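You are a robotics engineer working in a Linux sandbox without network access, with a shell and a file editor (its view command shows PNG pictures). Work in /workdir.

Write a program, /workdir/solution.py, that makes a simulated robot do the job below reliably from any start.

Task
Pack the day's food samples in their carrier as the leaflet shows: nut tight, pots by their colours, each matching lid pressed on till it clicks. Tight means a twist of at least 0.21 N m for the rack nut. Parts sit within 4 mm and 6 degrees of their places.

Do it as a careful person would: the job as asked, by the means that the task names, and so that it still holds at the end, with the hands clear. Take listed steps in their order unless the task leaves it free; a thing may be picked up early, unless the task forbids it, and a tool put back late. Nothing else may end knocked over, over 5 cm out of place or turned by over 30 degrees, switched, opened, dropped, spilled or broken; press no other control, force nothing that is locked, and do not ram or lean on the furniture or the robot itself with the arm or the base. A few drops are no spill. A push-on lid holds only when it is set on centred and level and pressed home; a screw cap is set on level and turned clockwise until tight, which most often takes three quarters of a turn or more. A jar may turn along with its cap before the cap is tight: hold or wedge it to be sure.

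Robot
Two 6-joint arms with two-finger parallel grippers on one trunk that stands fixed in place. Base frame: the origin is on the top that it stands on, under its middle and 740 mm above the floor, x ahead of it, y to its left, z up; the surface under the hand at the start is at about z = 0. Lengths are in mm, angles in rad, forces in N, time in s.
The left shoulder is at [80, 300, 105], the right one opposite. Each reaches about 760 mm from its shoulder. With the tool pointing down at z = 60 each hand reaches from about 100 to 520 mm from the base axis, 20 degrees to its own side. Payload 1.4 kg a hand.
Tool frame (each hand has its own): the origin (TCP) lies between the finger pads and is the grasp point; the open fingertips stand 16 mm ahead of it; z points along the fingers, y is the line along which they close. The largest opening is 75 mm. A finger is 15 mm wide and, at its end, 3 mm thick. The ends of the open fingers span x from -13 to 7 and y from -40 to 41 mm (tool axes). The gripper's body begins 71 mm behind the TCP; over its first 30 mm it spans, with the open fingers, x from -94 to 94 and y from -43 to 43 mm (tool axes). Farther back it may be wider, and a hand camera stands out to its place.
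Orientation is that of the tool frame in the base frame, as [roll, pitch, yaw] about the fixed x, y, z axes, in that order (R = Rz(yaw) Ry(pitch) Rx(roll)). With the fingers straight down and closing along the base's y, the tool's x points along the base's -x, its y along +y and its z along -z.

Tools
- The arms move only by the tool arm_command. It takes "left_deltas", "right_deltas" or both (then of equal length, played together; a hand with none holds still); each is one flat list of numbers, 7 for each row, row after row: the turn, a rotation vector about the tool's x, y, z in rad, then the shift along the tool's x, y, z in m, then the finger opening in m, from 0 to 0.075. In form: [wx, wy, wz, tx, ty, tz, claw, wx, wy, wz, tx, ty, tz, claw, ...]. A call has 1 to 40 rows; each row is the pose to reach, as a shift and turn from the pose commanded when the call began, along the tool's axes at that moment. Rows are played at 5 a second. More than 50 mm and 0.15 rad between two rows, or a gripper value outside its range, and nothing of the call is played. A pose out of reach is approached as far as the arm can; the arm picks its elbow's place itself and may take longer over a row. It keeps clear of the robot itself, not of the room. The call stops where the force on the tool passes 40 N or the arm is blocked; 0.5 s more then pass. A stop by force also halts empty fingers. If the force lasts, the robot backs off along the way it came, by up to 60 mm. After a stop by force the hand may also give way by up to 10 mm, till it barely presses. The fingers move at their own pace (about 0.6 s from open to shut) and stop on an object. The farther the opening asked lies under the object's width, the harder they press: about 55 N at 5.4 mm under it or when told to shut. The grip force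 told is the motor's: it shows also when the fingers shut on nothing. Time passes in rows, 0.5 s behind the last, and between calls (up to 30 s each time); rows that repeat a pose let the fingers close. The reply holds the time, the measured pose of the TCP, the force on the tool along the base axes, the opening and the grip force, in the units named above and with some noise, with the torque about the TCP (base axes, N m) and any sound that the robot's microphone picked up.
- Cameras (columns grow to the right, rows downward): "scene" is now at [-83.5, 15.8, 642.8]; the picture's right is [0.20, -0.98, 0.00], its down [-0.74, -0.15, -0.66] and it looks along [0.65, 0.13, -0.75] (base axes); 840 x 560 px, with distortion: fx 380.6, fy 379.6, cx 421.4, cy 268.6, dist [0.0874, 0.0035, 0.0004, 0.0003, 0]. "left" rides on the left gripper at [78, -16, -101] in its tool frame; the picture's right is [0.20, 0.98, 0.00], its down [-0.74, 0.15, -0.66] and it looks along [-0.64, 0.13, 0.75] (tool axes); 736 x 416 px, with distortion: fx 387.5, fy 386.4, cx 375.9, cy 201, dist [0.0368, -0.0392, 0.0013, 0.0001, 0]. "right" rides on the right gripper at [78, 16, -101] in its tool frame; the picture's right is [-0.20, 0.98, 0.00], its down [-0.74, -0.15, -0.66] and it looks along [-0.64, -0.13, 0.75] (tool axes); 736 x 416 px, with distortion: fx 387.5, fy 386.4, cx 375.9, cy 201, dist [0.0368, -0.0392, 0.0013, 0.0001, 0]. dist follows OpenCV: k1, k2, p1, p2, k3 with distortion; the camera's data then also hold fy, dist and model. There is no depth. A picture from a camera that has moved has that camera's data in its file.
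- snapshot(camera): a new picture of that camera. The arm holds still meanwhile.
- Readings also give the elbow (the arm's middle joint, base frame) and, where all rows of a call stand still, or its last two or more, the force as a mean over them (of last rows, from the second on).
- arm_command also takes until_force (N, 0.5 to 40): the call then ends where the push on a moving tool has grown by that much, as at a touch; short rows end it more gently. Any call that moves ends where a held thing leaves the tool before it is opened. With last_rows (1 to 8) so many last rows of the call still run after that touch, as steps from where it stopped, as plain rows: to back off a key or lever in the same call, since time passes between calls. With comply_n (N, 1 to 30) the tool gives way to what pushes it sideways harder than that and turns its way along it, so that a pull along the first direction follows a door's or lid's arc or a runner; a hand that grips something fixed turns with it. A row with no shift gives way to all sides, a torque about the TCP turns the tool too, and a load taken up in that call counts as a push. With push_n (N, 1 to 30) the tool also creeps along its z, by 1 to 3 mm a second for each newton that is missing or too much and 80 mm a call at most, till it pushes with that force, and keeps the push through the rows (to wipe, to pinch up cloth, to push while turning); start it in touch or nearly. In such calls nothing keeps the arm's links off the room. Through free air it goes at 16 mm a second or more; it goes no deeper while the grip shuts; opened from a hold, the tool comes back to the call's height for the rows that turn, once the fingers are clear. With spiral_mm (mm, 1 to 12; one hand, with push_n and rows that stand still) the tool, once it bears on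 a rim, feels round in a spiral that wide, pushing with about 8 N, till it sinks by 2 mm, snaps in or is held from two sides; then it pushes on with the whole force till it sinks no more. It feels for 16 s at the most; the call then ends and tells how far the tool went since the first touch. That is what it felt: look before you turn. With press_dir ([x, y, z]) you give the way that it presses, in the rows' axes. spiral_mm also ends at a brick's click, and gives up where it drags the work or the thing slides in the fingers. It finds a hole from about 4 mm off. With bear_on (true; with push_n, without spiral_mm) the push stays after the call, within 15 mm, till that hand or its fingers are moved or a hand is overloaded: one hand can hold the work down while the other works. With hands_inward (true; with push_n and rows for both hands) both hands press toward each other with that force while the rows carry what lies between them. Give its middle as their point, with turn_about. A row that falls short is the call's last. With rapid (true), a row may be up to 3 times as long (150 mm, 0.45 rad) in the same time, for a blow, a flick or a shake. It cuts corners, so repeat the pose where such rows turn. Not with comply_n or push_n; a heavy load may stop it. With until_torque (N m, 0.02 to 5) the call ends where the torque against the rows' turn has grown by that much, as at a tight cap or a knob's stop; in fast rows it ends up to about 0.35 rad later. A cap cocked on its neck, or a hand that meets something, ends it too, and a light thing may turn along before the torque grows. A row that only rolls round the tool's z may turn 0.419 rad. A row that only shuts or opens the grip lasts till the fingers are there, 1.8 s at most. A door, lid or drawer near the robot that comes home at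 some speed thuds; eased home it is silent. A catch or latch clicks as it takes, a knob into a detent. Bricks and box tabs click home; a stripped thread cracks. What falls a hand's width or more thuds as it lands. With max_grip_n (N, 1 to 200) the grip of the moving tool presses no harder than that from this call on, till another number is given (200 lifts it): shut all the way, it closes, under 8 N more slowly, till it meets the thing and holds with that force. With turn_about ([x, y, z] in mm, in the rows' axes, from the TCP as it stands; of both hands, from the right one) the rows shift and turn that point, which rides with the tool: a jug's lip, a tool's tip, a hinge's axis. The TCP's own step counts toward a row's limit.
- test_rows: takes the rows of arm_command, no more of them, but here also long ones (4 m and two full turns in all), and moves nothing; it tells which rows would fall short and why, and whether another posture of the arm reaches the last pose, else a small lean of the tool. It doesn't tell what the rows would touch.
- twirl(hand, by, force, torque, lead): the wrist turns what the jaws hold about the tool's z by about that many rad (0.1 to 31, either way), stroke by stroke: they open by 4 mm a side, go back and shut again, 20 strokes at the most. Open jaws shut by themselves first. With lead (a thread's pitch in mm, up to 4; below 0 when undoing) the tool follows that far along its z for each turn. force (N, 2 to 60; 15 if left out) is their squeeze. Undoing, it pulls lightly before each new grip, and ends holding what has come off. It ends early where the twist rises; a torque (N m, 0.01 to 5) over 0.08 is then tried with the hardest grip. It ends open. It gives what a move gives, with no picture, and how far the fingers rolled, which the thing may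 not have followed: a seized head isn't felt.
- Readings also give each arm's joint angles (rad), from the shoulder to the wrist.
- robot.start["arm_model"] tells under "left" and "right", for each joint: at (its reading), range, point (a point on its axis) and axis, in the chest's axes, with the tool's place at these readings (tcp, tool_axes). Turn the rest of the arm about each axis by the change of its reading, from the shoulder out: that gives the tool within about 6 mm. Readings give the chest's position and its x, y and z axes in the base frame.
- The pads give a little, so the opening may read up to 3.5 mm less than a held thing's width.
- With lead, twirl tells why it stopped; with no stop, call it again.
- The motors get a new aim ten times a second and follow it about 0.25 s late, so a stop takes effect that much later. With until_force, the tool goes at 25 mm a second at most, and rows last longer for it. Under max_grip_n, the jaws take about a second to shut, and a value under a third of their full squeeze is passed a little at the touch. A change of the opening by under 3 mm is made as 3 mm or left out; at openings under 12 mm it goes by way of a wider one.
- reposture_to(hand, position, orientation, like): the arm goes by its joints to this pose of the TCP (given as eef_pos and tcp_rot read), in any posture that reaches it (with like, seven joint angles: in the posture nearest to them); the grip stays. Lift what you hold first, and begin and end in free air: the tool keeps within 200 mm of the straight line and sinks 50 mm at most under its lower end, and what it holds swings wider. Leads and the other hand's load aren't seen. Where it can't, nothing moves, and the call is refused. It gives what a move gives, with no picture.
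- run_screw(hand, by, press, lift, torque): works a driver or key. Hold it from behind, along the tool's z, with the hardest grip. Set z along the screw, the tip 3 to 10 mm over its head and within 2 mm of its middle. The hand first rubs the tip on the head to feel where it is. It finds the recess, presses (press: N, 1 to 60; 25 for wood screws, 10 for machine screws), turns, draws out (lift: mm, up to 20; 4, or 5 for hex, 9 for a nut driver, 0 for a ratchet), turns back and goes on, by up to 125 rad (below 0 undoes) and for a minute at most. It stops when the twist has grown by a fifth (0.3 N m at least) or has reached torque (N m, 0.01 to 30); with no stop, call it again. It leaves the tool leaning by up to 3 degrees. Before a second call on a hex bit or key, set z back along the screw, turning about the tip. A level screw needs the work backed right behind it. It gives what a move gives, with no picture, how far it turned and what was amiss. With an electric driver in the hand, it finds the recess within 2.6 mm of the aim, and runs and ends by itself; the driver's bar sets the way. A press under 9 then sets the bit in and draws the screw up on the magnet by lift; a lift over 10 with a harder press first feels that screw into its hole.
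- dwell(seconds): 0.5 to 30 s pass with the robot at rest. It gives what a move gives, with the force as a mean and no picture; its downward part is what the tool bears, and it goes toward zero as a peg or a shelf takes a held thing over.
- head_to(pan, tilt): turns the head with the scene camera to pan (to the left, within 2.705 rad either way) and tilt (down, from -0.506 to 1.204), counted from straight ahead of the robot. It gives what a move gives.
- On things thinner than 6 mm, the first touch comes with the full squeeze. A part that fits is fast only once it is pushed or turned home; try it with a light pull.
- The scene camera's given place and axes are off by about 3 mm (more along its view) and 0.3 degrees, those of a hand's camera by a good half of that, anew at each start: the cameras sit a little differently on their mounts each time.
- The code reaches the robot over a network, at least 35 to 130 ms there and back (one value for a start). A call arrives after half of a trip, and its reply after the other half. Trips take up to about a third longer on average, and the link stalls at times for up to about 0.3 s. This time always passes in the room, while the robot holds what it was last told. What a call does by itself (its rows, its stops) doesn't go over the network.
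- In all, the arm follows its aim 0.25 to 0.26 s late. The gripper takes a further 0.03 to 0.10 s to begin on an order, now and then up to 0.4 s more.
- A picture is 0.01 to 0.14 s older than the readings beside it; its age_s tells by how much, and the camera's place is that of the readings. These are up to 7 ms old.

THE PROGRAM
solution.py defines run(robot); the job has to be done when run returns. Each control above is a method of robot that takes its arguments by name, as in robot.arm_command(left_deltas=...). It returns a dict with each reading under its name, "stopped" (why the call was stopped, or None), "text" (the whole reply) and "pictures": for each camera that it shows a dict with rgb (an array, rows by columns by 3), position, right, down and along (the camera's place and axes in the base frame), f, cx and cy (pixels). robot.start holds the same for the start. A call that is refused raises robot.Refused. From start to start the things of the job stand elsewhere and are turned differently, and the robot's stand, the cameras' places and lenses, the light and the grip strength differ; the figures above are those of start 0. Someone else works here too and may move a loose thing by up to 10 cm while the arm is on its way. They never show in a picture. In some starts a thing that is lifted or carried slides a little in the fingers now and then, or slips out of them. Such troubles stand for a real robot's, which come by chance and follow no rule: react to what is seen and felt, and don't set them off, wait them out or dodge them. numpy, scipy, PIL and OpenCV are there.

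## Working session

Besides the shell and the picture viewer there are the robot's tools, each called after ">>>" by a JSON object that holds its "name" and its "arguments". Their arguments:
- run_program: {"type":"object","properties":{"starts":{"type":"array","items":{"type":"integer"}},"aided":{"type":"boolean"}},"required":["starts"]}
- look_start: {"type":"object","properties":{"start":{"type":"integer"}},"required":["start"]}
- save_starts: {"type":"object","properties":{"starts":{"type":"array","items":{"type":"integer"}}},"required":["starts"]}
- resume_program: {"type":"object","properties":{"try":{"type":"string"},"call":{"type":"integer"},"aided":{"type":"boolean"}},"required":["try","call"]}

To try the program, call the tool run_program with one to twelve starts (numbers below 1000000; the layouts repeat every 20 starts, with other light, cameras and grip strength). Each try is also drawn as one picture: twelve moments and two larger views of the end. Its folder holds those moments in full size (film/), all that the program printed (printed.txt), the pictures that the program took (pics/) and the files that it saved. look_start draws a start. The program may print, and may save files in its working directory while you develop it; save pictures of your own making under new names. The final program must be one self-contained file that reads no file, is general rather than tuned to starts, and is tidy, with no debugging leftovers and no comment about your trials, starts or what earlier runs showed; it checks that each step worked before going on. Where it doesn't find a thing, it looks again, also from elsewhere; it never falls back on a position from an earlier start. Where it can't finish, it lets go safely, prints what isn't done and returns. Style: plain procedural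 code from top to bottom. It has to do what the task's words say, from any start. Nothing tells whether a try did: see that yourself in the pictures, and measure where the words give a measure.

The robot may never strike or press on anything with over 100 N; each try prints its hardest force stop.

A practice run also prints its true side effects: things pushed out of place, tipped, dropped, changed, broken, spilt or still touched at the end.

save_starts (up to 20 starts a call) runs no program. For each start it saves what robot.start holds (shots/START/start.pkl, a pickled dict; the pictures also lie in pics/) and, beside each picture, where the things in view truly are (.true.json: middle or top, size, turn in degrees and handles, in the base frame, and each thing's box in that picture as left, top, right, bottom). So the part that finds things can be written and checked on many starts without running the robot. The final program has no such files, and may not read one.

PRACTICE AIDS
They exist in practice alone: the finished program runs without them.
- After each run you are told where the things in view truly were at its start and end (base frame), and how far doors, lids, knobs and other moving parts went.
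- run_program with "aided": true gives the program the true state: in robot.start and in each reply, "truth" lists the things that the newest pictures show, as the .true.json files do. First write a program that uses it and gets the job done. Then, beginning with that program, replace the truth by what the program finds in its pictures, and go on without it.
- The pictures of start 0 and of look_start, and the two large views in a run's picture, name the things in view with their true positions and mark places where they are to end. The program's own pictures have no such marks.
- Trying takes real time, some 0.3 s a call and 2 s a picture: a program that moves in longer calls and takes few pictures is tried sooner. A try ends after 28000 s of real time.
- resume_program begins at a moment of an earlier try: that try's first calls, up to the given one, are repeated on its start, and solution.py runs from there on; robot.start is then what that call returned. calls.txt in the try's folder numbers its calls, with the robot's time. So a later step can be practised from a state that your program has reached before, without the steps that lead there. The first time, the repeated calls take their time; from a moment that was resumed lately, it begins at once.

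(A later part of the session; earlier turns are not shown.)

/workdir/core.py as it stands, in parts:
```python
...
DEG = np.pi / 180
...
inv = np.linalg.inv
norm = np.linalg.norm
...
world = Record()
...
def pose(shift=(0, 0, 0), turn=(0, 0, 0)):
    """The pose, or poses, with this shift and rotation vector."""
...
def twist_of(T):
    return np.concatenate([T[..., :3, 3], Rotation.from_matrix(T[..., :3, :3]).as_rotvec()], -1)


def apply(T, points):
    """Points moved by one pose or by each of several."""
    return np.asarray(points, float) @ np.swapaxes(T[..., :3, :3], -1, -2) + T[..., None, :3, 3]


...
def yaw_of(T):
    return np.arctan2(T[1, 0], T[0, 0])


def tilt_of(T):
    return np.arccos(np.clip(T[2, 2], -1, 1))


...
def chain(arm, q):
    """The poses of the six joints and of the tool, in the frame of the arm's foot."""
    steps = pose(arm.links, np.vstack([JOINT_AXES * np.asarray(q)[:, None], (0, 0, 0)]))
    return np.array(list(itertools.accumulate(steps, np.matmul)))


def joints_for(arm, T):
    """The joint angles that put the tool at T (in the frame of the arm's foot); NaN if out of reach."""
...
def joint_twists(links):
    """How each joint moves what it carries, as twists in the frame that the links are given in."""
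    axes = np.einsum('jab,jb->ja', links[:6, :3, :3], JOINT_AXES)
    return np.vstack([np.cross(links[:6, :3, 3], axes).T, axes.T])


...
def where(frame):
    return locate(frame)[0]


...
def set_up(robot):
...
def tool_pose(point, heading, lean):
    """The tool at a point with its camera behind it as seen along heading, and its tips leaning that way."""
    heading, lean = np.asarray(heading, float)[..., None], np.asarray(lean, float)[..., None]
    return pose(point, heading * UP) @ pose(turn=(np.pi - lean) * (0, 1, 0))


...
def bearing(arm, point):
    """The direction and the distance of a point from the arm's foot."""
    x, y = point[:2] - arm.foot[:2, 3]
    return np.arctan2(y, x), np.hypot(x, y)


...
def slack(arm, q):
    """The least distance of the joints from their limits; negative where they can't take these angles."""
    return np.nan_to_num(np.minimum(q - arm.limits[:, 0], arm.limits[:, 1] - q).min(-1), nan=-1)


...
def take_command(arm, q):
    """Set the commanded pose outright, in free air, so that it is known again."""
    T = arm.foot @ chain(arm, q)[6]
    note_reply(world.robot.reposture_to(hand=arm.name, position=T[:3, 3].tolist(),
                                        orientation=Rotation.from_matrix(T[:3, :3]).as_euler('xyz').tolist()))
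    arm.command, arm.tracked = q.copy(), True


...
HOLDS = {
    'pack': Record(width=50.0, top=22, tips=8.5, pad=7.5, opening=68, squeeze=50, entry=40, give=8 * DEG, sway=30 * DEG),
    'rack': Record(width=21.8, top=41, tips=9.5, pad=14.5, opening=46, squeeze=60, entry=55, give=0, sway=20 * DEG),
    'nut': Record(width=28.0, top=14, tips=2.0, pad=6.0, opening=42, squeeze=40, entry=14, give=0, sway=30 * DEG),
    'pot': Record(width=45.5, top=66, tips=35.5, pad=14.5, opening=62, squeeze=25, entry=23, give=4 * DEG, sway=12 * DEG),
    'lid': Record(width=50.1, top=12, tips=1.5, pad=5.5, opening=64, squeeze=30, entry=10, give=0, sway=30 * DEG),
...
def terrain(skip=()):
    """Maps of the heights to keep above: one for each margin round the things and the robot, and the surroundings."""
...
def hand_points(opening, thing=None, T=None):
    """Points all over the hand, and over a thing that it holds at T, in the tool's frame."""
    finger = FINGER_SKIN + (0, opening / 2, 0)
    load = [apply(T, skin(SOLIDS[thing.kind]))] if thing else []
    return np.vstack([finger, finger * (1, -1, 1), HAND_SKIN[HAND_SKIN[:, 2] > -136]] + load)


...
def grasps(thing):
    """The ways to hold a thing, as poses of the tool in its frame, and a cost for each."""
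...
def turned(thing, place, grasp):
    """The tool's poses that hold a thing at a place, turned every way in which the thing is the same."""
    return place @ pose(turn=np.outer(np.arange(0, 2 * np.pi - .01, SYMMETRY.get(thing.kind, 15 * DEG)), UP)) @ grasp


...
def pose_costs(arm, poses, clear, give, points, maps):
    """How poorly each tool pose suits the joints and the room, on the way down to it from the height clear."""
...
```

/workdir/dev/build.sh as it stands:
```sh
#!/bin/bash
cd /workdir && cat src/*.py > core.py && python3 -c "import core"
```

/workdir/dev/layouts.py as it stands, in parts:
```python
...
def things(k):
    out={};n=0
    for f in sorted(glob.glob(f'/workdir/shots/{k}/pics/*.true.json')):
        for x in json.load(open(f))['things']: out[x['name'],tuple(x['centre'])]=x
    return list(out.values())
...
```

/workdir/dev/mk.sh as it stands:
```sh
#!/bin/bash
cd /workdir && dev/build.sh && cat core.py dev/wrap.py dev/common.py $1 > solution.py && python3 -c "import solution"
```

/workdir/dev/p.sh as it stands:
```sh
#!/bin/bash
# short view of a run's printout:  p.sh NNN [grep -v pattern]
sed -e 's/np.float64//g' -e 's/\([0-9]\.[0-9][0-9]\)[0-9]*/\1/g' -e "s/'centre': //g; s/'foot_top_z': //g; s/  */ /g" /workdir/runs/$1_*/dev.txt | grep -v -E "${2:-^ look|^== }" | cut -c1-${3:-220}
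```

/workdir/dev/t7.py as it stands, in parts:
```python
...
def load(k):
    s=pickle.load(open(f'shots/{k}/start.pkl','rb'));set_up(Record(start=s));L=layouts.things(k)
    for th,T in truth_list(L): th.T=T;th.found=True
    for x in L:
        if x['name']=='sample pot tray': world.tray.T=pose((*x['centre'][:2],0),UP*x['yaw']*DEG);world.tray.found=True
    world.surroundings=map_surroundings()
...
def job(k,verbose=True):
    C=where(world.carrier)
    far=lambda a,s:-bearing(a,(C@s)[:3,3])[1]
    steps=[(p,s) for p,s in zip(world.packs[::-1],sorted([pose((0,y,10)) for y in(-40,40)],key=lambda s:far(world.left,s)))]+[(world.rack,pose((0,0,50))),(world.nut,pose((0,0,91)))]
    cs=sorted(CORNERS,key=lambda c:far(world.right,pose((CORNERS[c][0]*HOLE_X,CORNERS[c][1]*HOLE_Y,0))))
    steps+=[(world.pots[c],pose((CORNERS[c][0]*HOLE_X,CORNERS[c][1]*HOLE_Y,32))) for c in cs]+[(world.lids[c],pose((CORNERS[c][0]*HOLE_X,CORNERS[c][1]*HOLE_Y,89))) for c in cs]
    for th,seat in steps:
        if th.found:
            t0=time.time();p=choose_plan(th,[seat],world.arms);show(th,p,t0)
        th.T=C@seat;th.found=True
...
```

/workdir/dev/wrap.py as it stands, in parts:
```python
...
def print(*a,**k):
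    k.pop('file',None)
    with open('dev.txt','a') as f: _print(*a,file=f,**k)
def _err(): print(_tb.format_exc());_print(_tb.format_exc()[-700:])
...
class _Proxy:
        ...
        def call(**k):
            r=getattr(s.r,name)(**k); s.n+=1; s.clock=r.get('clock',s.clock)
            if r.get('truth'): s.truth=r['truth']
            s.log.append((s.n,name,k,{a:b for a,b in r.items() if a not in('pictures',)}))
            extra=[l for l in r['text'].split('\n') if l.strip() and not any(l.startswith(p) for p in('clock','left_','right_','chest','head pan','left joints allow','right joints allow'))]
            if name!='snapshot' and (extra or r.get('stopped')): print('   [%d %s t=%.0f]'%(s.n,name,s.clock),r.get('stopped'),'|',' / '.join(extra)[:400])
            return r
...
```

```bash
cd /workdir && dev/p.sh 019 '^ look|^right_|^chest|^head' 250
```

```text
 F [2.9, -2.5, 4.1] M [0.0, 0.06, -0.02] w 49.6 ff 27.4 q [-0.63 0.09 1.53 1.25 0.02 0. ] tcp [315.9 112.3 110. ]
 lid on pot [ 0.2 0.1 60.2] in hand [ 3.8 0. 17. ] {[315.0, 112.0, 98.0], 'yaw': -74.0, 'tilt': 0, [92.0, 104.0]} {[315.0, 112.0, 65.0], 'yaw': -41.0, 'tilt': 0, [32.0, 98.0]} [] tilt [ 0. 0.2 -0.1]
 F [0.7, -0.4, 13.3] M [0.14, 0.18, 0.0] w 49.6 ff 27.2 q [-0.63 0.07 1.57 1.21 0.02 0. ] tcp [315.8 111.5 108. ]
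 lid on pot [-0.2 1.5 59.2] in hand [ 3.8 0. 17. ] {[316.0, 111.0, 98.0], 'yaw': -74.0, 'tilt': 1, [91.0, 105.0]} {[316.0, 112.0, 65.0], 'yaw': -40.0, 'tilt': 0, [32.0, 98.0]} [] tilt [-1.1 -1.3 -0.1]
clock: 1027.2
left_eef_pos: [315.1, 110.3, 108.5]
left_tcp_rot: [-3.12, 0.29, 2.51]
left_force: [0.7, -0.4, 13.3]
left_mean force: [1.97, -0.97, 10.94]
left_ft_torque: [0.14, 0.18, 0.0]
left_width: 49.6
left_finger_force: 27.2
left_joint angles: [0.62, 0.06, 0.0, 1.81, 0.96, 1.55, -0.00]
left_elbow: [91.3, 278.1, 367.9]
left joints allow a turn about the tool's z of: [2.09, -2.09]
 [341 arm_command t=1030] None | heard: snap
 F [-0.9, 1.1, 18.3] M [0.14, 0.15, 0.03] w 49.6 ff 27.1 q [-0.63 0.05 1.6 1.17 0.02 0. ] tcp [316.3 111.4 107.4]
 lid on pot [-0.6 1.9 58.1] in hand [ 3.9 0.2 17.2] {[316.0, 111.0, 97.0], 'yaw': -74.0, 'tilt': 0, [91.0, 103.0]} {[316.0, 111.0, 65.0], 'yaw': -40.0, 'tilt': 0, [32.0, 98.0]} [] tilt [-1.9 -2.3 -0.2]
 F [-2.8, 2.8, 24.2] M [0.14, 0.14, 0.03] w 49.6 ff 27.3 q [-0.63 0.03 1.63 1.14 0.02 0. ] tcp [315.8 110.6 104.8]
 lid on pot [-0.7 3.1 56.3] in hand [ 4.1 0.2 17.1] {[316.0, 111.0, 97.0], 'yaw': -74.0, 'tilt': 0, [91.0, 103.0]} {[316.0, 111.0, 65.0], 'yaw': -40.0, 'tilt': 0, [32.0, 98.0]} [] tilt [-2.8 -3.5 -0.2]
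 F [-5.5, 4.0, 32.3] M [0.05, 0.08, 0.03] w 49.6 ff 27.2 q [-0.63 0.02 1.66 1.11 0.02 0. ] tcp [315.7 111.4 102.6]
 lid on pot [-1.3 1.6 56.9] in hand [ 4. 0.3 17.2] {[316.0, 110.0, 97.0], 'yaw': -74.0, 'tilt': 1, [91.0, 103.0]} {[316.0, 111.0, 65.0], 'yaw': -40.0, 'tilt': 1, [32.0, 98.0]} [] tilt [-3.1 -3.9 -0.1]
END calls 346 t 1037.8 cpu 6
```

```bash
cd /workdir && cat > dev/k2.py <<'E'
import sys,glob; sys.path.insert(0,'dev')
from t1 import *
for runs in (['018_start0','017_start0','016_start0','015_start0','013_start0'],['013_start1'],['013_start15']):
  D={'left':[],'right':[]}
  for run in runs:
    run='runs/'+run;L=pickle.load(open(run+'/log.pkl','rb'));last=None
    for n,name,k,r in L:
        if name!='snapshot': last=r;continue
        if last is None: continue
        st,cam,pic=pickle.load(open(run+'/look_%03d.pkl'%n,'rb'))
        if cam=='scene': continue
        vars(world).update(pickle.loads(st));arm=getattr(world,cam)
        if not arm.tracked: continue
        links=arm.foot@chain(arm,arm.q);tw=joint_twists(links);F=np.array(last[cam+'_force']);M=np.array(last[cam+'_ft_torque'])
        W=np.r_[F*1e-3,M+np.cross(links[6][:3,3]*1e-3,F)]
        D[cam].append(np.r_[tw.T@W,arm.q-arm.command])
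  for cam in D:
    X=np.array(D[cam])
    if len(X)<5: continue
    print(runs[0],cam,len(X))
    for j in range(6):
        a,b=np.polyfit(X[:,6+j],X[:,j],1);print('  joint',j,'K %.1f off %.3f resid %.3f range %.3f'%(a,b,np.std(X[:,j]-a*X[:,6+j]-b),np.ptp(X[:,6+j])))
E
python3 dev/k2.py; python3 - <<'E'
import pickle
L=pickle.load(open('/workdir/runs/019_start0/log.pkl','rb'))
for n,name,k,r in L:
    if n==341: print({a:b for a,b in r.items() if a not in('truth',)})
E
```

```text
018_start0 left 93
  joint 0 K 53.2 off -0.012 resid 0.196 range 0.019
  joint 1 K 70.5 off -0.060 resid 0.493 range 0.038
  joint 2 K 64.9 off -0.020 resid 0.590 range 0.068
  joint 3 K -2.4 off 0.048 resid 0.395 range 0.065
  joint 4 K 11.7 off -0.017 resid 0.114 range 0.024
  joint 5 K 8.9 off 0.013 resid 0.065 range 0.105
018_start0 right 42
  joint 0 K 13.0 off 0.014 resid 0.181 range 0.007
  joint 1 K -28.2 off 0.257 resid 0.695 range 0.030
  joint 2 K 88.4 off -0.156 resid 1.005 range 0.028
  joint 3 K -61.1 off 0.239 resid 0.799 range 0.026
  joint 4 K 1.0 off -0.002 resid 0.072 range 0.022
  joint 5 K 2.5 off -0.003 resid 0.077 range 0.017
013_start1 left 27
  joint 0 K 1.2 off 0.045 resid 0.133 range 0.009
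  joint 1 K -23.4 off 0.258 resid 0.289 range 0.015
  joint 2 K 81.1 off -0.035 resid 0.411 range 0.017
  joint 3 K -19.2 off -0.047 resid 0.315 range 0.018
  joint 4 K 10.7 off -0.062 resid 0.110 range 0.016
  joint 5 K -1.6 off 0.022 resid 0.056 range 0.011
013_start1 right 5
  joint 0 K -8.1 off 0.048 resid 0.040 range 0.005
  joint 1 K -61.7 off 0.133 resid 0.091 range 0.011
  joint 2 K 92.7 off 0.089 resid 0.271 range 0.015
  joint 3 K -46.4 off 0.453 resid 0.347 range 0.016
  joint 4 K 5.3 off -0.028 resid 0.104 range 0.008
  joint 5 K -1.1 off 0.029 resid 0.098 range 0.016
013_start15 left 32
  joint 0 K 13.4 off 0.001 resid 0.213 range 0.007
  joint 1 K -1.6 off 0.342 resid 0.537 range 0.030
  joint 2 K 79.2 off -0.286 resid 0.697 range 0.028
  joint 3 K -26.1 off -0.170 resid 0.646 range 0.024
  joint 4 K 7.8 off -0.010 resid 0.103 range 0.023
  joint 5 K 4.1 off 0.003 resid 0.078 range 0.021
013_start15 right 5
  joint 0 K -10.8 off 0.017 resid 0.086 range 0.008
  joint 1 K -108.2 off 0.219 resid 0.481 range 0.004
  joint 2 K 109.5 off -0.035 resid 0.691 range 0.010
  joint 3 K 43.9 off 0.175 resid 0.422 range 0.010
  joint 4 K -5.7 off -0.072 resid 0.055 range 0.011
  joint 5 K 11.8 off 0.006 resid 0.029 range 0.010
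{'stopped': None, 'text': "clock: 1030.5\nleft_eef_pos: [315.3, 110.4, 107.2]\nleft_tcp_rot: [-3.122, 0.319, 2.51]\nleft_force: [-0.9, 1.1, 18.3]\nleft_mean force: [-0.57, 0.42, 17.22]\nleft_ft_torque: [0.14, 0.15, 0.03]\nleft_width: 49.6\nleft_finger_force: 27.1\nleft_joint angles: [0.628, 0.049, 0.0, 1.84, 0.934, 1.55, -0.002]\nleft_elbow: [87.0, 280.9, 369.1]\nright_eef_pos: [211.0, -507.3, 187.4]\nright_tcp_rot: [-3.105, 0.15, 2.161]\nright_force: [0.0, -0.3, -0.1]\nright_mean force: [0.42, -0.42, 0.42]\nright_ft_torque: [0.05, 0.0, -0.05]\nright_width: 62.2\nright_finger_force: 0.0\nright_joint angles: [-0.922, 0.0, 0.0, 1.56, 1.433, 1.616, 0.059]\nright_elbow: [72.1, -316.0, 369.1]\nleft joints allow a turn about the tool's z of: [2.094, -2.094]\nchest position: [-0.1, 0.2, 105.0]\nchest axes: [[1.0, 0.0, 0.0002], [0.0, 1.0, 0.0001], [-0.0002, -0.0001, 1.0]]\nhead pan, tilt: [0.202, 0.852]\nheard: snap", 'clock': 1030.5, 'left_eef_pos': [315.3, 110.4, 107.2], 'left_tcp_rot': [-3.122, 0.319, 2.51], 'left_force': [-0.9, 1.1, 18.3], 'left_mean force': [-0.57, 0.42, 17.22], 'left_ft_torque': [0.14, 0.15, 0.03], 'left_width': 49.6, 'left_finger_force': 27.1, 'left_joint angles': [0.628, 0.049, 0.0, 1.84, 0.934, 1.55, -0.002], 'left_elbow': [87.0, 280.9, 369.1], 'right_eef_pos': [211.0, -507.3, 187.4], 'right_tcp_rot': [-3.105, 0.15, 2.161], 'right_force': [0.0, -0.3, -0.1], 'right_mean force': [0.42, -0.42, 0.42], 'right_ft_torque': [0.05, 0.0, -0.05], 'right_width': 62.2, 'right_finger_force': 0.0, 'right_joint angles': [-0.922, 0.0, 0.0, 1.56, 1.433, 1.616, 0.059], 'right_elbow': [72.1, -316.0, 369.1], "left joints allow a turn about the tool's z of": [2.094, -2.094], 'chest position': [-0.1, 0.2, 105.0], 'chest axes': [[1.0, 0.0, 0.0002], [0.0, 1.0, 0.0001], [-0.0002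, -0.0001, 1.0]], 'head pan, tilt': [0.202, 0.852], 'heard': 'snap'}
```

```bash
cd /workdir && cat > dev/k3.py <<'E'
import sys,glob; sys.path.insert(0,'dev')
from t1 import *
run='runs/'+sys.argv[1];L=pickle.load(open(run+'/log.pkl','rb'));last=None
for n,name,k,r in L:
    if name!='snapshot': last=r;continue
    if last is None: continue
    st,cam,pic=pickle.load(open(run+'/look_%03d.pkl'%n,'rb'))
    vars(world).update(pickle.loads(st));arm=getattr(world,cam)
    links=arm.foot@chain(arm,arm.q);tw=joint_twists(links);F=np.array(last[cam+'_force']);M=np.array(last[cam+'_ft_torque'])
    W=np.r_[F*1e-3,M+np.cross(links[6][:3,3]*1e-3,F)]
    print(F,'tau',tw.T@W,'K dq',(arm.q-arm.command)*[80,80,80,10,10,10])
E
python3 dev/k3.py 018_start0
```

```text
[-1.4  0.6 -0.6] tau [-0.12  0.11  0.49  0.32  0.08 -0.01] K dq [ 0.2  -0.19  0.01  0.02  0.04  0.04]
[ 0.   0.3 -0.2] tau [ 0.09  0.12  0.16  0.11 -0.04 -0.  ] K dq [-0.07 -0.13 -0.3   0.05  0.01  0.01]
[0.7 0.3 2.2] tau [ 0.17 -0.58 -0.63 -0.07 -0.09  0.06] K dq [ 0.07 -0.18 -0.56  0.1   0.01  0.01]
[ 1.7 -0.9  5.2] tau [ 0.09 -1.44 -1.82 -0.48 -0.03  0.01] K dq [ 0.17 -0.37 -1.19  0.17  0.01 -0.  ]
[ 3.1 -1.9  7.6] tau [ 0.13 -2.1  -2.88 -0.91 -0.03 -0.03] K dq [ 0.01 -0.61 -1.83  0.25  0.01  0.  ]
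[-0.9 -0.2  7.7] tau [-0.24 -2.22 -1.91  0.02  0.12 -0.01] K dq [ 0.09 -1.73 -1.38  0.19  0.01 -0.  ]
[-0.1 -0.2  9.8] tau [-0.09 -2.83 -2.65 -0.18  0.05  0.01] K dq [ 0.27 -1.81 -2.28  0.31  0.04  0.01]
[-0.1  0.7 10.1] tau [ 0.16 -2.94 -2.62 -0.09 -0.13  0.04] K dq [ 0.2  -2.14 -2.77  0.37  0.04  0.01]
```

```bash
cd /workdir
dev/build.sh; sed -i 's/HOLE_Y,89)/HOLE_Y,92)/' dev/t7.py; (python3 dev/t7.py 0 1 2 3 4 5 6 7 8 9 > /tmp/a.txt 2>&1 &  python3 dev/t7.py 10 11 12 13 14 15 16 17 18 19 > /tmp/b.txt 2>&1; wait); cat /tmp/a.txt /tmp/b.txt | awk '/^[0-9]/{print} /NO PLAN/{print} /cost/{for(i=1;i<=NF;i++) if($i=="cost" && $(i+1)>4) print}'
```

```text
0
1
2
3
4
   nut          right lean 10 shift -2 pick r226 h -22 put r411 h   2 cost 5.3 tip 0 top 138  0.7s
5
   cold pack 2  left  lean  0 shift 24 pick r206 h -76 put r396 h -42 cost 4.3 tip 6 top 145  2.4s
6
7
8
9
10
11
12
13
   cold pack 1  left  lean  0 shift 30 pick r144 h -40 put r392 h -17 cost 6.5 tip 6 top 145  1.1s
   blue pot     left  lean 40 shift -1 pick r578 h -55 put r319 h  -6 cost 8.3 tip 4 top 120  0.6s
14
   blue lid     right lean 40 shift -7 pick r391 h   7 put r380 h  55 cost 5.8 tip 0 top 125  0.6s
15
16
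17
18
   nut          left  lean 20 shift -4 pick r461 h  16 put r342 h  -0 cost 5.5 tip 0 top 138  0.6s
19
   cold pack 1 NO PLAN 1.5
   yellow pot   right lean  0 shift -0 pick r112 h -63 put r325 h  45 cost 4.8 tip 0 top 135  0.9s
   blue pot     left  lean 40 shift -1 pick r578 h -55 put r415 h  72 cost 9.0 tip 4 top 120  0.6s
```

```bash
cd /workdir && grep -A13 -E '^(13|19)$' /tmp/b.txt; python3 - <<'E'
import sys; sys.path.insert(0,'dev')
import layouts
for k in (13,19):
    print(k,[(x['name'].replace('sample ','').replace(' pot',''),x['centre'][:2],x['yaw']) for x in layouts.things(k)])
E
python3 - <<'E'
from PIL import Image
import glob
fs=[glob.glob('/workdir/shots/%d/pics/*scene.png'%k)[0] for k in (13,19)]
W=Image.new('RGB',(1680,560))
for i,f in enumerate(fs): W.paste(Image.open(f),(840*i,0))
W.save('/workdir/v/m.png')
E
```

```text
13
   cold pack 2  left  lean  5 shift 29 pick r198 h -56 put r422 h -28 cost 2.8 tip 6 top 145  1.3s
   cold pack 1  left  lean  0 shift 30 pick r144 h -40 put r392 h -17 cost 6.5 tip 6 top 145  1.1s
   rack         left  lean 10 shift -0 pick r286 h -29 put r378 h  21 cost 0.8 tip 0 top 145  0.9s
   nut          right lean  5 shift -1 pick r137 h  62 put r346 h  -1 cost 1.1 tip 0 top 138  0.8s
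   blue pot     left  lean 40 shift -1 pick r578 h -55 put r319 h  -6 cost 8.3 tip 4 top 120  0.6s
   green pot    right lean  0 shift -0 pick r232 h  -7 put r346 h -66 cost 0.3 tip 0 top 129  0.5s
   red pot      right lean  5 shift -0 pick r235 h  -3 put r285 h  -1 cost 0.3 tip 0 top 130  0.5s
   yellow lid   right lean 10 shift -2 pick r164 h -40 put r406 h  -2 cost 1.0 tip 0 top 137  0.8s
   blue lid     right lean 35 shift -6 pick r322 h  44 put r351 h   4 cost 3.7 tip 0 top 137  0.9s
   green lid    right lean  0 shift -0 pick r304 h  99 put r346 h -96 cost 1.7 tip 0 top 126  0.6s
   red lid      right lean  0 shift -0 pick r179 h   7 put r286 h  -1 cost 0.4 tip 0 top 126  0.6s
14
   cold pack 2  left  lean  5 shift 29 pick r223 h -75 put r422 h -48 cost 4.0 tip 6 top 146  2.7s
--
19
   cold pack 2  left  lean  0 shift 24 pick r195 h -58 put r425 h  77 cost 2.8 tip 6 top 146  2.1s
   cold pack 1 NO PLAN 1.5
   rack         left  lean 10 shift -0 pick r286 h  16 put r380 h -11 cost 0.7 tip 0 top 145  1.4s
   nut          right lean  5 shift -1 pick r137 h  62 put r334 h  -4 cost 1.2 tip 0 top 138  0.8s
   green pot    right lean  5 shift -0 pick r232 h  -7 put r396 h  -5 cost 0.5 tip 6 top 172  0.6s
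   red pot      right lean  5 shift -0 pick r235 h  -3 put r356 h -10 cost 0.3 tip 0 top 120  0.5s
   yellow pot   right lean  0 shift -0 pick r112 h -63 put r325 h  45 cost 4.8 tip 0 top 135  0.9s
   blue pot     left  lean 40 shift -1 pick r578 h -55 put r415 h  72 cost 9.0 tip 4 top 120  0.6s
   green lid    right lean 10 shift -2 pick r304 h -81 put r394 h  -5 cost 1.7 tip 0 top 137  0.7s
   red lid      right lean  5 shift -1 pick r178 h   7 put r355 h   5 cost 0.6 tip 0 top 126  0.4s
   yellow lid   right lean  5 shift -1 pick r165 h -40 put r325 h   0 cost 0.7 tip 0 top 137  0.4s
   blue lid     right lean  0 shift -0 pick r310 h 105 put r275 h  -3 cost 0.8 tip 0 top 126  0.4sTraceback (most recent call last):
  File "<stdin>", line 4, in <module>
KeyError: 'yaw'
```

View /workdir/v/m.png

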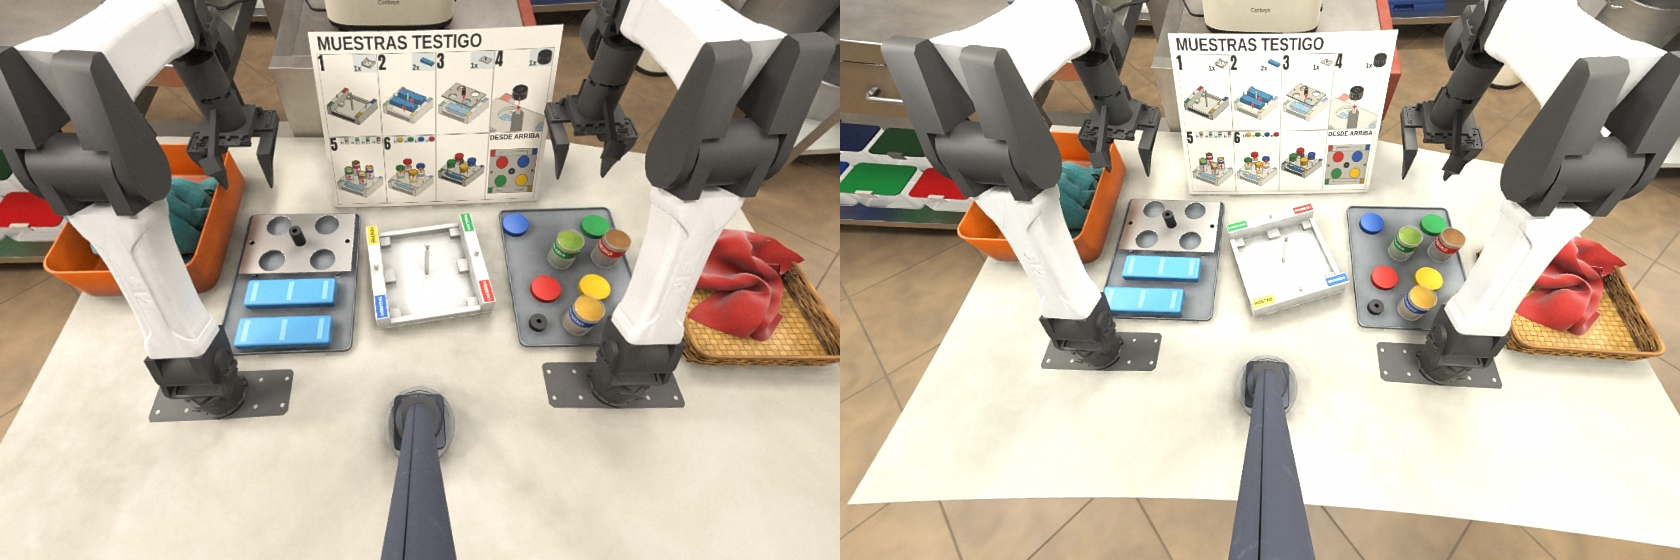

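```bash
cd /workdir && cat > dev/t9.py <<'E'
import sys; sys.path.insert(0,'dev')
from t7 import *
load(19);C=where(world.carrier)
for th in world.things: print(th.name,th.found,where(th)[:3,3],'%.0f'%(yaw_of(where(th))/DEG),[(round(bearing(a,where(th)[:3,3])[0]/DEG),round(bearing(a,where(th)[:3,3])[1])) for a in world.arms])
def dbg(th,seat,arm):
    hold=HOLDS[th.kind];maps=terrain([th]);points=hand_points(hold.opening)
    for g,c in grasps(th):
        picks=turned(th,where(th),g);puts=turned(th,C@seat,g)
        a=pose_costs(arm,picks,hold.top-hold.tips+6,12*DEG,points,maps);b=pose_costs(arm,puts,hold.entry+5,hold.give,points,maps)
        if a.min()<45 or b.min()<3: print('lean %.0f shift %.0f'%((np.pi-tilt_of(g))/DEG,g[0,3]),'pick %.1f put %.1f'%(a.min(),b.min()))
seats=sorted([pose((0,y,10)) for y in(-40,40)],key=lambda s:-bearing(world.left,(C@s)[:3,3])[1])
world.packs[1].T=C@seats[0]
dbg(world.packs[0],seats[1],world.left)
print('blue');dbg(world.pots['blue'],pose((46,40,32)),world.right)
E
python3 dev/t9.py
```

```text
carrier True [255. -27.   0.] -160 [(-59, 381), (54, 335)]
rack True [335. 220.  12.] -90 [(-16, 286), (62, 588)]
cold pack 1 True [153. 244.   4.] -90 [(-31, 109), (80, 552)]
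cold pack 2 True [225. 220.   4.] -90 [(-26, 183), (72, 545)]
red pot True [ 290. -350.    4.] -90 [(-71, 690), (-12, 235)]
blue pot True [ 160. -270.    4.] -90 [(-80, 579), (17, 104)]
green pot True [ 290. -270.    4.] -90 [(-68, 615), (7, 232)]
yellow pot True [ 160. -350.    4.] -90 [(-81, 658), (-27, 112)]
red lid True [ 225. -230.    4.] -90 [(-73, 555), (23, 179)]
blue lid True [ 360. -220.    4.] -90 [(-60, 600), (15, 310)]
green lid True [ 360. -350.    4.] -90 [(-65, 716), (-9, 304)]
yellow lid True [ 225. -315.    4.] -90 [(-75, 637), (-5, 166)]
nut True [ 160. -205.    4.] -90 [(-79, 515), (44, 138)]
pot tray True [ 265. -280.    0.] -90 [(-71, 615), (6, 206)]
lean 0 shift 18 pick 187.3 put 1.7
lean 0 shift 24 pick 187.3 put 0.8
lean 0 shift 30 pick 187.3 put 1.6
lean 0 shift 54 pick 4.5 put 66.5
lean 5 shift 23 pick 207.8 put 1.8
lean 5 shift 29 pick 209.2 put 0.8
lean 5 shift 35 pick 210.7 put 0.8
lean 5 shift 41 pick 212.1 put 1.7
lean 10 shift 28 pick 230.4 put 1.8
lean 10 shift 34 pick 233.3 put 0.8
lean 10 shift 40 pick 236.2 put 0.8
lean 15 shift 40 pick 259.3 put 0.8
lean 15 shift 46 pick 263.6 put 0.8
lean 20 shift 45 pick 287.1 put 0.8
lean 20 shift 51 pick 292.8 put 1.8
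lean 25 shift 50 pick 316.4 put 1.7
blue
lean 0 shift -0 pick 106.1 put 0.0
lean 5 shift -0 pick 130.9 put 0.0
lean 10 shift -0 pick 157.9 put 0.0
lean 15 shift -1 pick 186.7 put 0.0
lean 20 shift -1 pick 217.3 put 0.0
lean 25 shift -1 pick 246.0 put 0.0
lean 30 shift -1 pick 270.7 put 0.0
lean 35 shift -1 pick 304.4 put 0.0
lean 40 shift -1 pick 353.7 put 0.0
```

```bash
cd /workdir && cat > dev/x10.py <<'E'
def run(robot):
    try:
        set_up(robot);arm=world.right
        take_command(arm, joints_for(arm, tool_pose((270, 0, 190), 0, .25)))
        first=True
        for r,z in((104,56),(104,95),(109,20),(125,20)):
            print('r',r,'z',z)
            for lean in (10,0,-10,-20,-30):
                row=''
                for h in (0,30,60,75,90,105):
                    T=tool_pose((r,0,z),h*DEG,lean*DEG);q=joints_for(arm,T)
                    if slack(arm,q)<0: row+='  lim  ';continue
                    qs=np.linspace(arm.command,q,4)[1:]
                    rows=twist_of(inv(chain(arm,arm.command)[6])@np.array([chain(arm,x)[6] for x in qs]))
                    rows=np.c_[rows[:,3:],rows[:,:3]/1e3,np.full(len(rows),.062)]
                    t=robot.test_rows(right_deltas=rows.ravel().tolist())
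                    if first or (r,z,lean,h)in((104,56,-30,60),(104,56,0,90)): print({k:v for k,v in t.items() if k not in('truth',)});first=False
                    import re
                    m=re.findall(r'(\d+) mm',t['text'])
                    row+='%6s '%('ok' if not m else m[0])
                print('  lean',lean,row)
    except Exception: _err()
E
dev/mk.sh dev/x10.py
```

```text
(no output)
```

>>> {"name": "run_program", "arguments": {"starts": [19], "aided": true}}

```text
start 19: the program ran to its end; ended at 11 s after 121 calls; force stops 0; side effects: none; picture: runs/020_start19/film.png
truly, at the start (base frame, mm): sample carrier middle [255.0, -27.0, 53.0], turned -160.0 degrees; cold pack middle [153.0, 244.0, 15.0], turned -90.0 degrees; cold pack middle [225.0, 220.0, 15.0], turned -90.0 degrees; pot rack middle [335.0, 220.0, 33.0], turned -90.0 degrees; lentil sample pot middle [290.0, -350.0, 37.0], turned -90.0 degrees; omelette sample pot middle [160.0, -270.0, 37.0], turned -90.0 degrees; salad sample pot middle [290.0, -270.0, 37.0], turned -90.0 degrees; custard sample pot middle [160.0, -350.0, 37.0], turned -90.0 degrees; rack nut middle [160.0, -205.0, 11.0], turned -90.0 degrees; red pot lid middle [225.0, -230.0, 10.0], turned -90.0 degrees; blue pot lid middle [360.0, -220.0, 10.0], turned -90.0 degrees; green pot lid middle [360.0, -350.0, 10.0], turned -90.0 degrees; yellow pot lid middle [225.0, -315.0, 10.0], turned -90.0 degrees; sample pot tray middle [265.0, -280.0, 5.0], turned -90.0 degrees; teal t-shirt middle [357.0, 459.0, 48.0], its own corners (two of the hem, then the upper outer ends) [[366.0, 365.0, 8.0], [339.0, 469.0, 6.0], [486.0, 378.0, 16.0], [298.0, 390.0, 5.0]], the middle of its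 top edge [390.0, 569.0, 9.0], 12% lying open; cold pack tray middle [265.0, 220.0, 6.0], turned -90.0 degrees
truly, at the end (base frame, mm): sample carrier middle [255.0, -27.0, 53.0], turned -160.0 degrees; cold pack middle [153.0, 244.0, 15.0], turned -90.0 degrees; cold pack middle [225.0, 220.0, 15.0], turned -90.0 degrees; pot rack middle [335.0, 220.0, 33.0], turned -90.0 degrees; lentil sample pot middle [290.0, -350.0, 37.0], turned -90.0 degrees; omelette sample pot middle [160.0, -270.0, 37.0], turned -90.0 degrees; salad sample pot middle [290.0, -270.0, 37.0], turned -90.0 degrees; custard sample pot middle [160.0, -350.0, 37.0], turned -90.0 degrees; rack nut middle [160.0, -205.0, 11.0], turned -90.0 degrees; red pot lid middle [225.0, -230.0, 10.0], turned -90.0 degrees; blue pot lid middle [360.0, -220.0, 10.0], turned -90.0 degrees; green pot lid middle [360.0, -350.0, 10.0], turned -90.0 degrees; yellow pot lid middle [225.0, -315.0, 10.0], turned -90.0 degrees; teal t-shirt middle [357.0, 459.0, 48.0], its own corners (two of the hem, then the upper outer ends) [[366.0, 365.0, 8.0], [339.0, 469.0, 6.0], [486.0, 378.0, 16.0], [298.0, 390.0, 5.0]], the middle of its top edge [390.0, 569.0, 9.0], 12% lying open; cold pack tray middle [265.0, 220.0, 6.0], turned -90.0 degrees; laundry basket middle [380.0, 467.0, 43.0], turned -90.0 degrees
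```

```bash
cd /workdir && dev/p.sh 020 'zzz' 700
```

```text
r 104 z 56
{'stopped': None, 'text': "right hand would fall short: row 3 (row 3: the arm would meet the robot's body; short by 53.0 mm and 0.01 rad; no clear posture reaches the last pose from here; it does with the tool turned by [-0.36, 0.36, -0.07] rad about the base axes)", 'right hand would fall short': "row 3 (row 3: the arm would meet the robot's body; short by 53.0 mm and 0.01 rad; no clear posture reaches the last pose from here; it does with the tool turned by [-0.36, 0.36, -0.07] rad about the base axes)", 'pictures': {}}
 lean 10 0 0 0 0 0 0 
{'stopped': None, 'text': "right hand would fall short: row 3 (row 3: the arm would meet the robot's body; short by 30.0 mm and 0.22 rad; no clear posture reaches the last pose from here; it does with the tool turned by [-0.36, 0.36, 0.0] rad about the base axes)", 'right hand would fall short': "row 3 (row 3: the arm would meet the robot's body; short by 30.0 mm and 0.22 rad; no clear posture reaches the last pose from here; it does with the tool turned by [-0.36, 0.36, 0.0] rad about the base axes)", 'pictures': {}}
 lean 0 0 0 0 0 0 0 
 lean -10 0 0 0 0 0 0 
 lean -20 ok 0 ok 0 0 0 
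{'stopped': None, 'text': 'every row is in reach', 'every row is in reach': '', 'pictures': {}}
 lean -30 ok ok ok 0 0 0 
r 104 z 95
 lean 10 0 0 0 0 0 0 
 lean 0 0 ok 0 0 0 0 
 lean -10 ok ok ok 0 0 0 
 lean -20 ok ok ok 0 0 0 
 lean -30 ok ok ok ok 0 0 
r 109 z 20
 lean 10 0 0 0 0 0 0 
 lean 0 0 0 0 0 0 0 
 lean -10 0 0 ok 0 0 0 
 lean -20 0 0 ok 0 0 0 
 lean -30 ok ok ok ok 0 0 
r 125 z 20
 lean 10 0 0 ok 0 0 0 
 lean 0 0 0 ok 0 0 0 
 lean -10 0 0 ok ok ok 0 
 lean -20 ok 0 ok ok ok 0 
 lean -30 ok ok ok ok ok 0 
```

```bash
cd /workdir && cat > dev/t10.py <<'E'
import sys; sys.path.insert(0,'dev')
from t7 import *
load(19);arm=world.right
txt=open('runs/020_start19/dev.txt').read().split('\n');rows=[l.split()[2:] for l in txt if l.startswith('  lean')]
P=hand_points(62);i=0
for r,z in((104,56),(104,95),(109,20),(125,20)):
    print('r',r,'z',z)
    for lean in (10,0,-10,-20,-30):
        s=''
        for j,h in enumerate((0,30,60,75,90,105)):
            T=tool_pose((r,0,z),h*DEG,lean*DEG);q=joints_for(arm,T);L=chain(arm,q);p=apply(T,P)
            d0=np.hypot(np.maximum(norm(p[:,:2],axis=1)-0,0),np.maximum(p[:,2]-100,0)).min()
            u=apply(inv(L[1]),p);d1=np.sqrt(u[:,0]**2+u[:,1]**2+np.minimum(u[:,2],0)**2).min()
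            s+=' %2s %3.0f/%3.0f |'%('ok' if rows[i][j]=='ok' else '',d0,d1)
        print('  lean %3d'%lean,s);i+=1
print(arm.links)
E
python3 dev/t10.py
```

```text
r 104 z 56
  lean  10      23/  2 |     30/ 14 |     47/ 27 |     43/ 24 |     47/ 27 |     46/ 26 |
  lean   0      41/  7 |     43/ 15 |     56/ 36 |     47/ 28 |     47/ 28 |     43/ 24 |
  lean -10      61/ 18 |     59/ 16 |     65/ 45 |     53/ 33 |     47/ 29 |     42/ 22 |
  lean -20  ok  80/ 28 |     75/ 21 | ok  70/ 50 |     59/ 39 |     48/ 30 |     41/ 23 |
  lean -30  ok  96/ 36 | ok  79/ 27 | ok  69/ 46 |     65/ 46 |     51/ 32 |     40/ 24 |
r 104 z 95
  lean  10      61/ 16 |     65/ 26 |     64/ 44 |     61/ 41 |     63/ 43 |     61/ 41 |
  lean   0      80/ 24 | ok  81/ 25 |     68/ 47 |     63/ 44 |     63/ 44 |     60/ 40 |
  lean -10  ok  97/ 32 | ok  84/ 27 | ok  71/ 51 |     65/ 46 |     63/ 45 |     58/ 39 |
  lean -20  ok  98/ 37 | ok  81/ 30 | ok  70/ 53 |     67/ 48 |     63/ 44 |     56/ 38 |
  lean -30  ok  96/ 41 | ok  79/ 33 | ok  69/ 50 | ok  67/ 50 |     63/ 42 |     55/ 35 |
r 109 z 20
  lean  10       1/  2 |     19/ 10 |     45/ 25 |     44/ 25 |     47/ 27 |     43/ 24 |
  lean   0      14/  1 |     19/ 11 |     57/ 37 |     48/ 28 |     47/ 29 |     43/ 24 |
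  lean -10      35/ 12 |     30/ 13 | ok  60/ 48 |     54/ 36 |     47/ 30 |     43/ 25 |
  lean -20      57/ 28 |     49/ 19 | ok  65/ 49 |     61/ 45 |     49/ 33 |     43/ 27 |
  lean -30  ok  79/ 40 | ok  70/ 30 | ok  72/ 47 | ok  69/ 55 |     53/ 40 |     43/ 29 |
r 125 z 20
  lean  10      13/  1 |     27/ 18 | ok  61/ 41 |     60/ 40 |     63/ 43 |     59/ 39 |
  lean   0      30/  9 |     29/ 19 | ok  71/ 52 |     64/ 44 |     63/ 44 |     59/ 39 |
  lean -10      49/ 27 |     43/ 24 | ok  74/ 60 | ok  69/ 51 | ok  63/ 46 |     59/ 40 |
  lean -20  ok  71/ 42 |     62/ 34 | ok  78/ 62 | ok  75/ 59 | ok  65/ 48 |     59/ 41 |
  lean -30  ok  93/ 53 | ok  83/ 44 | ok  86/ 59 | ok  82/ 67 | ok  68/ 54 |     59/ 43 |
[[  0.     0.     0.  ]
 [ 20.     0.   105.1 ]
 [  0.     0.   264.06]
 [  0.     0.   252.24]
 [  0.     0.    73.92]
 [  0.     0.     0.  ]
 [ 44.04  -0.06 166.32]]
```

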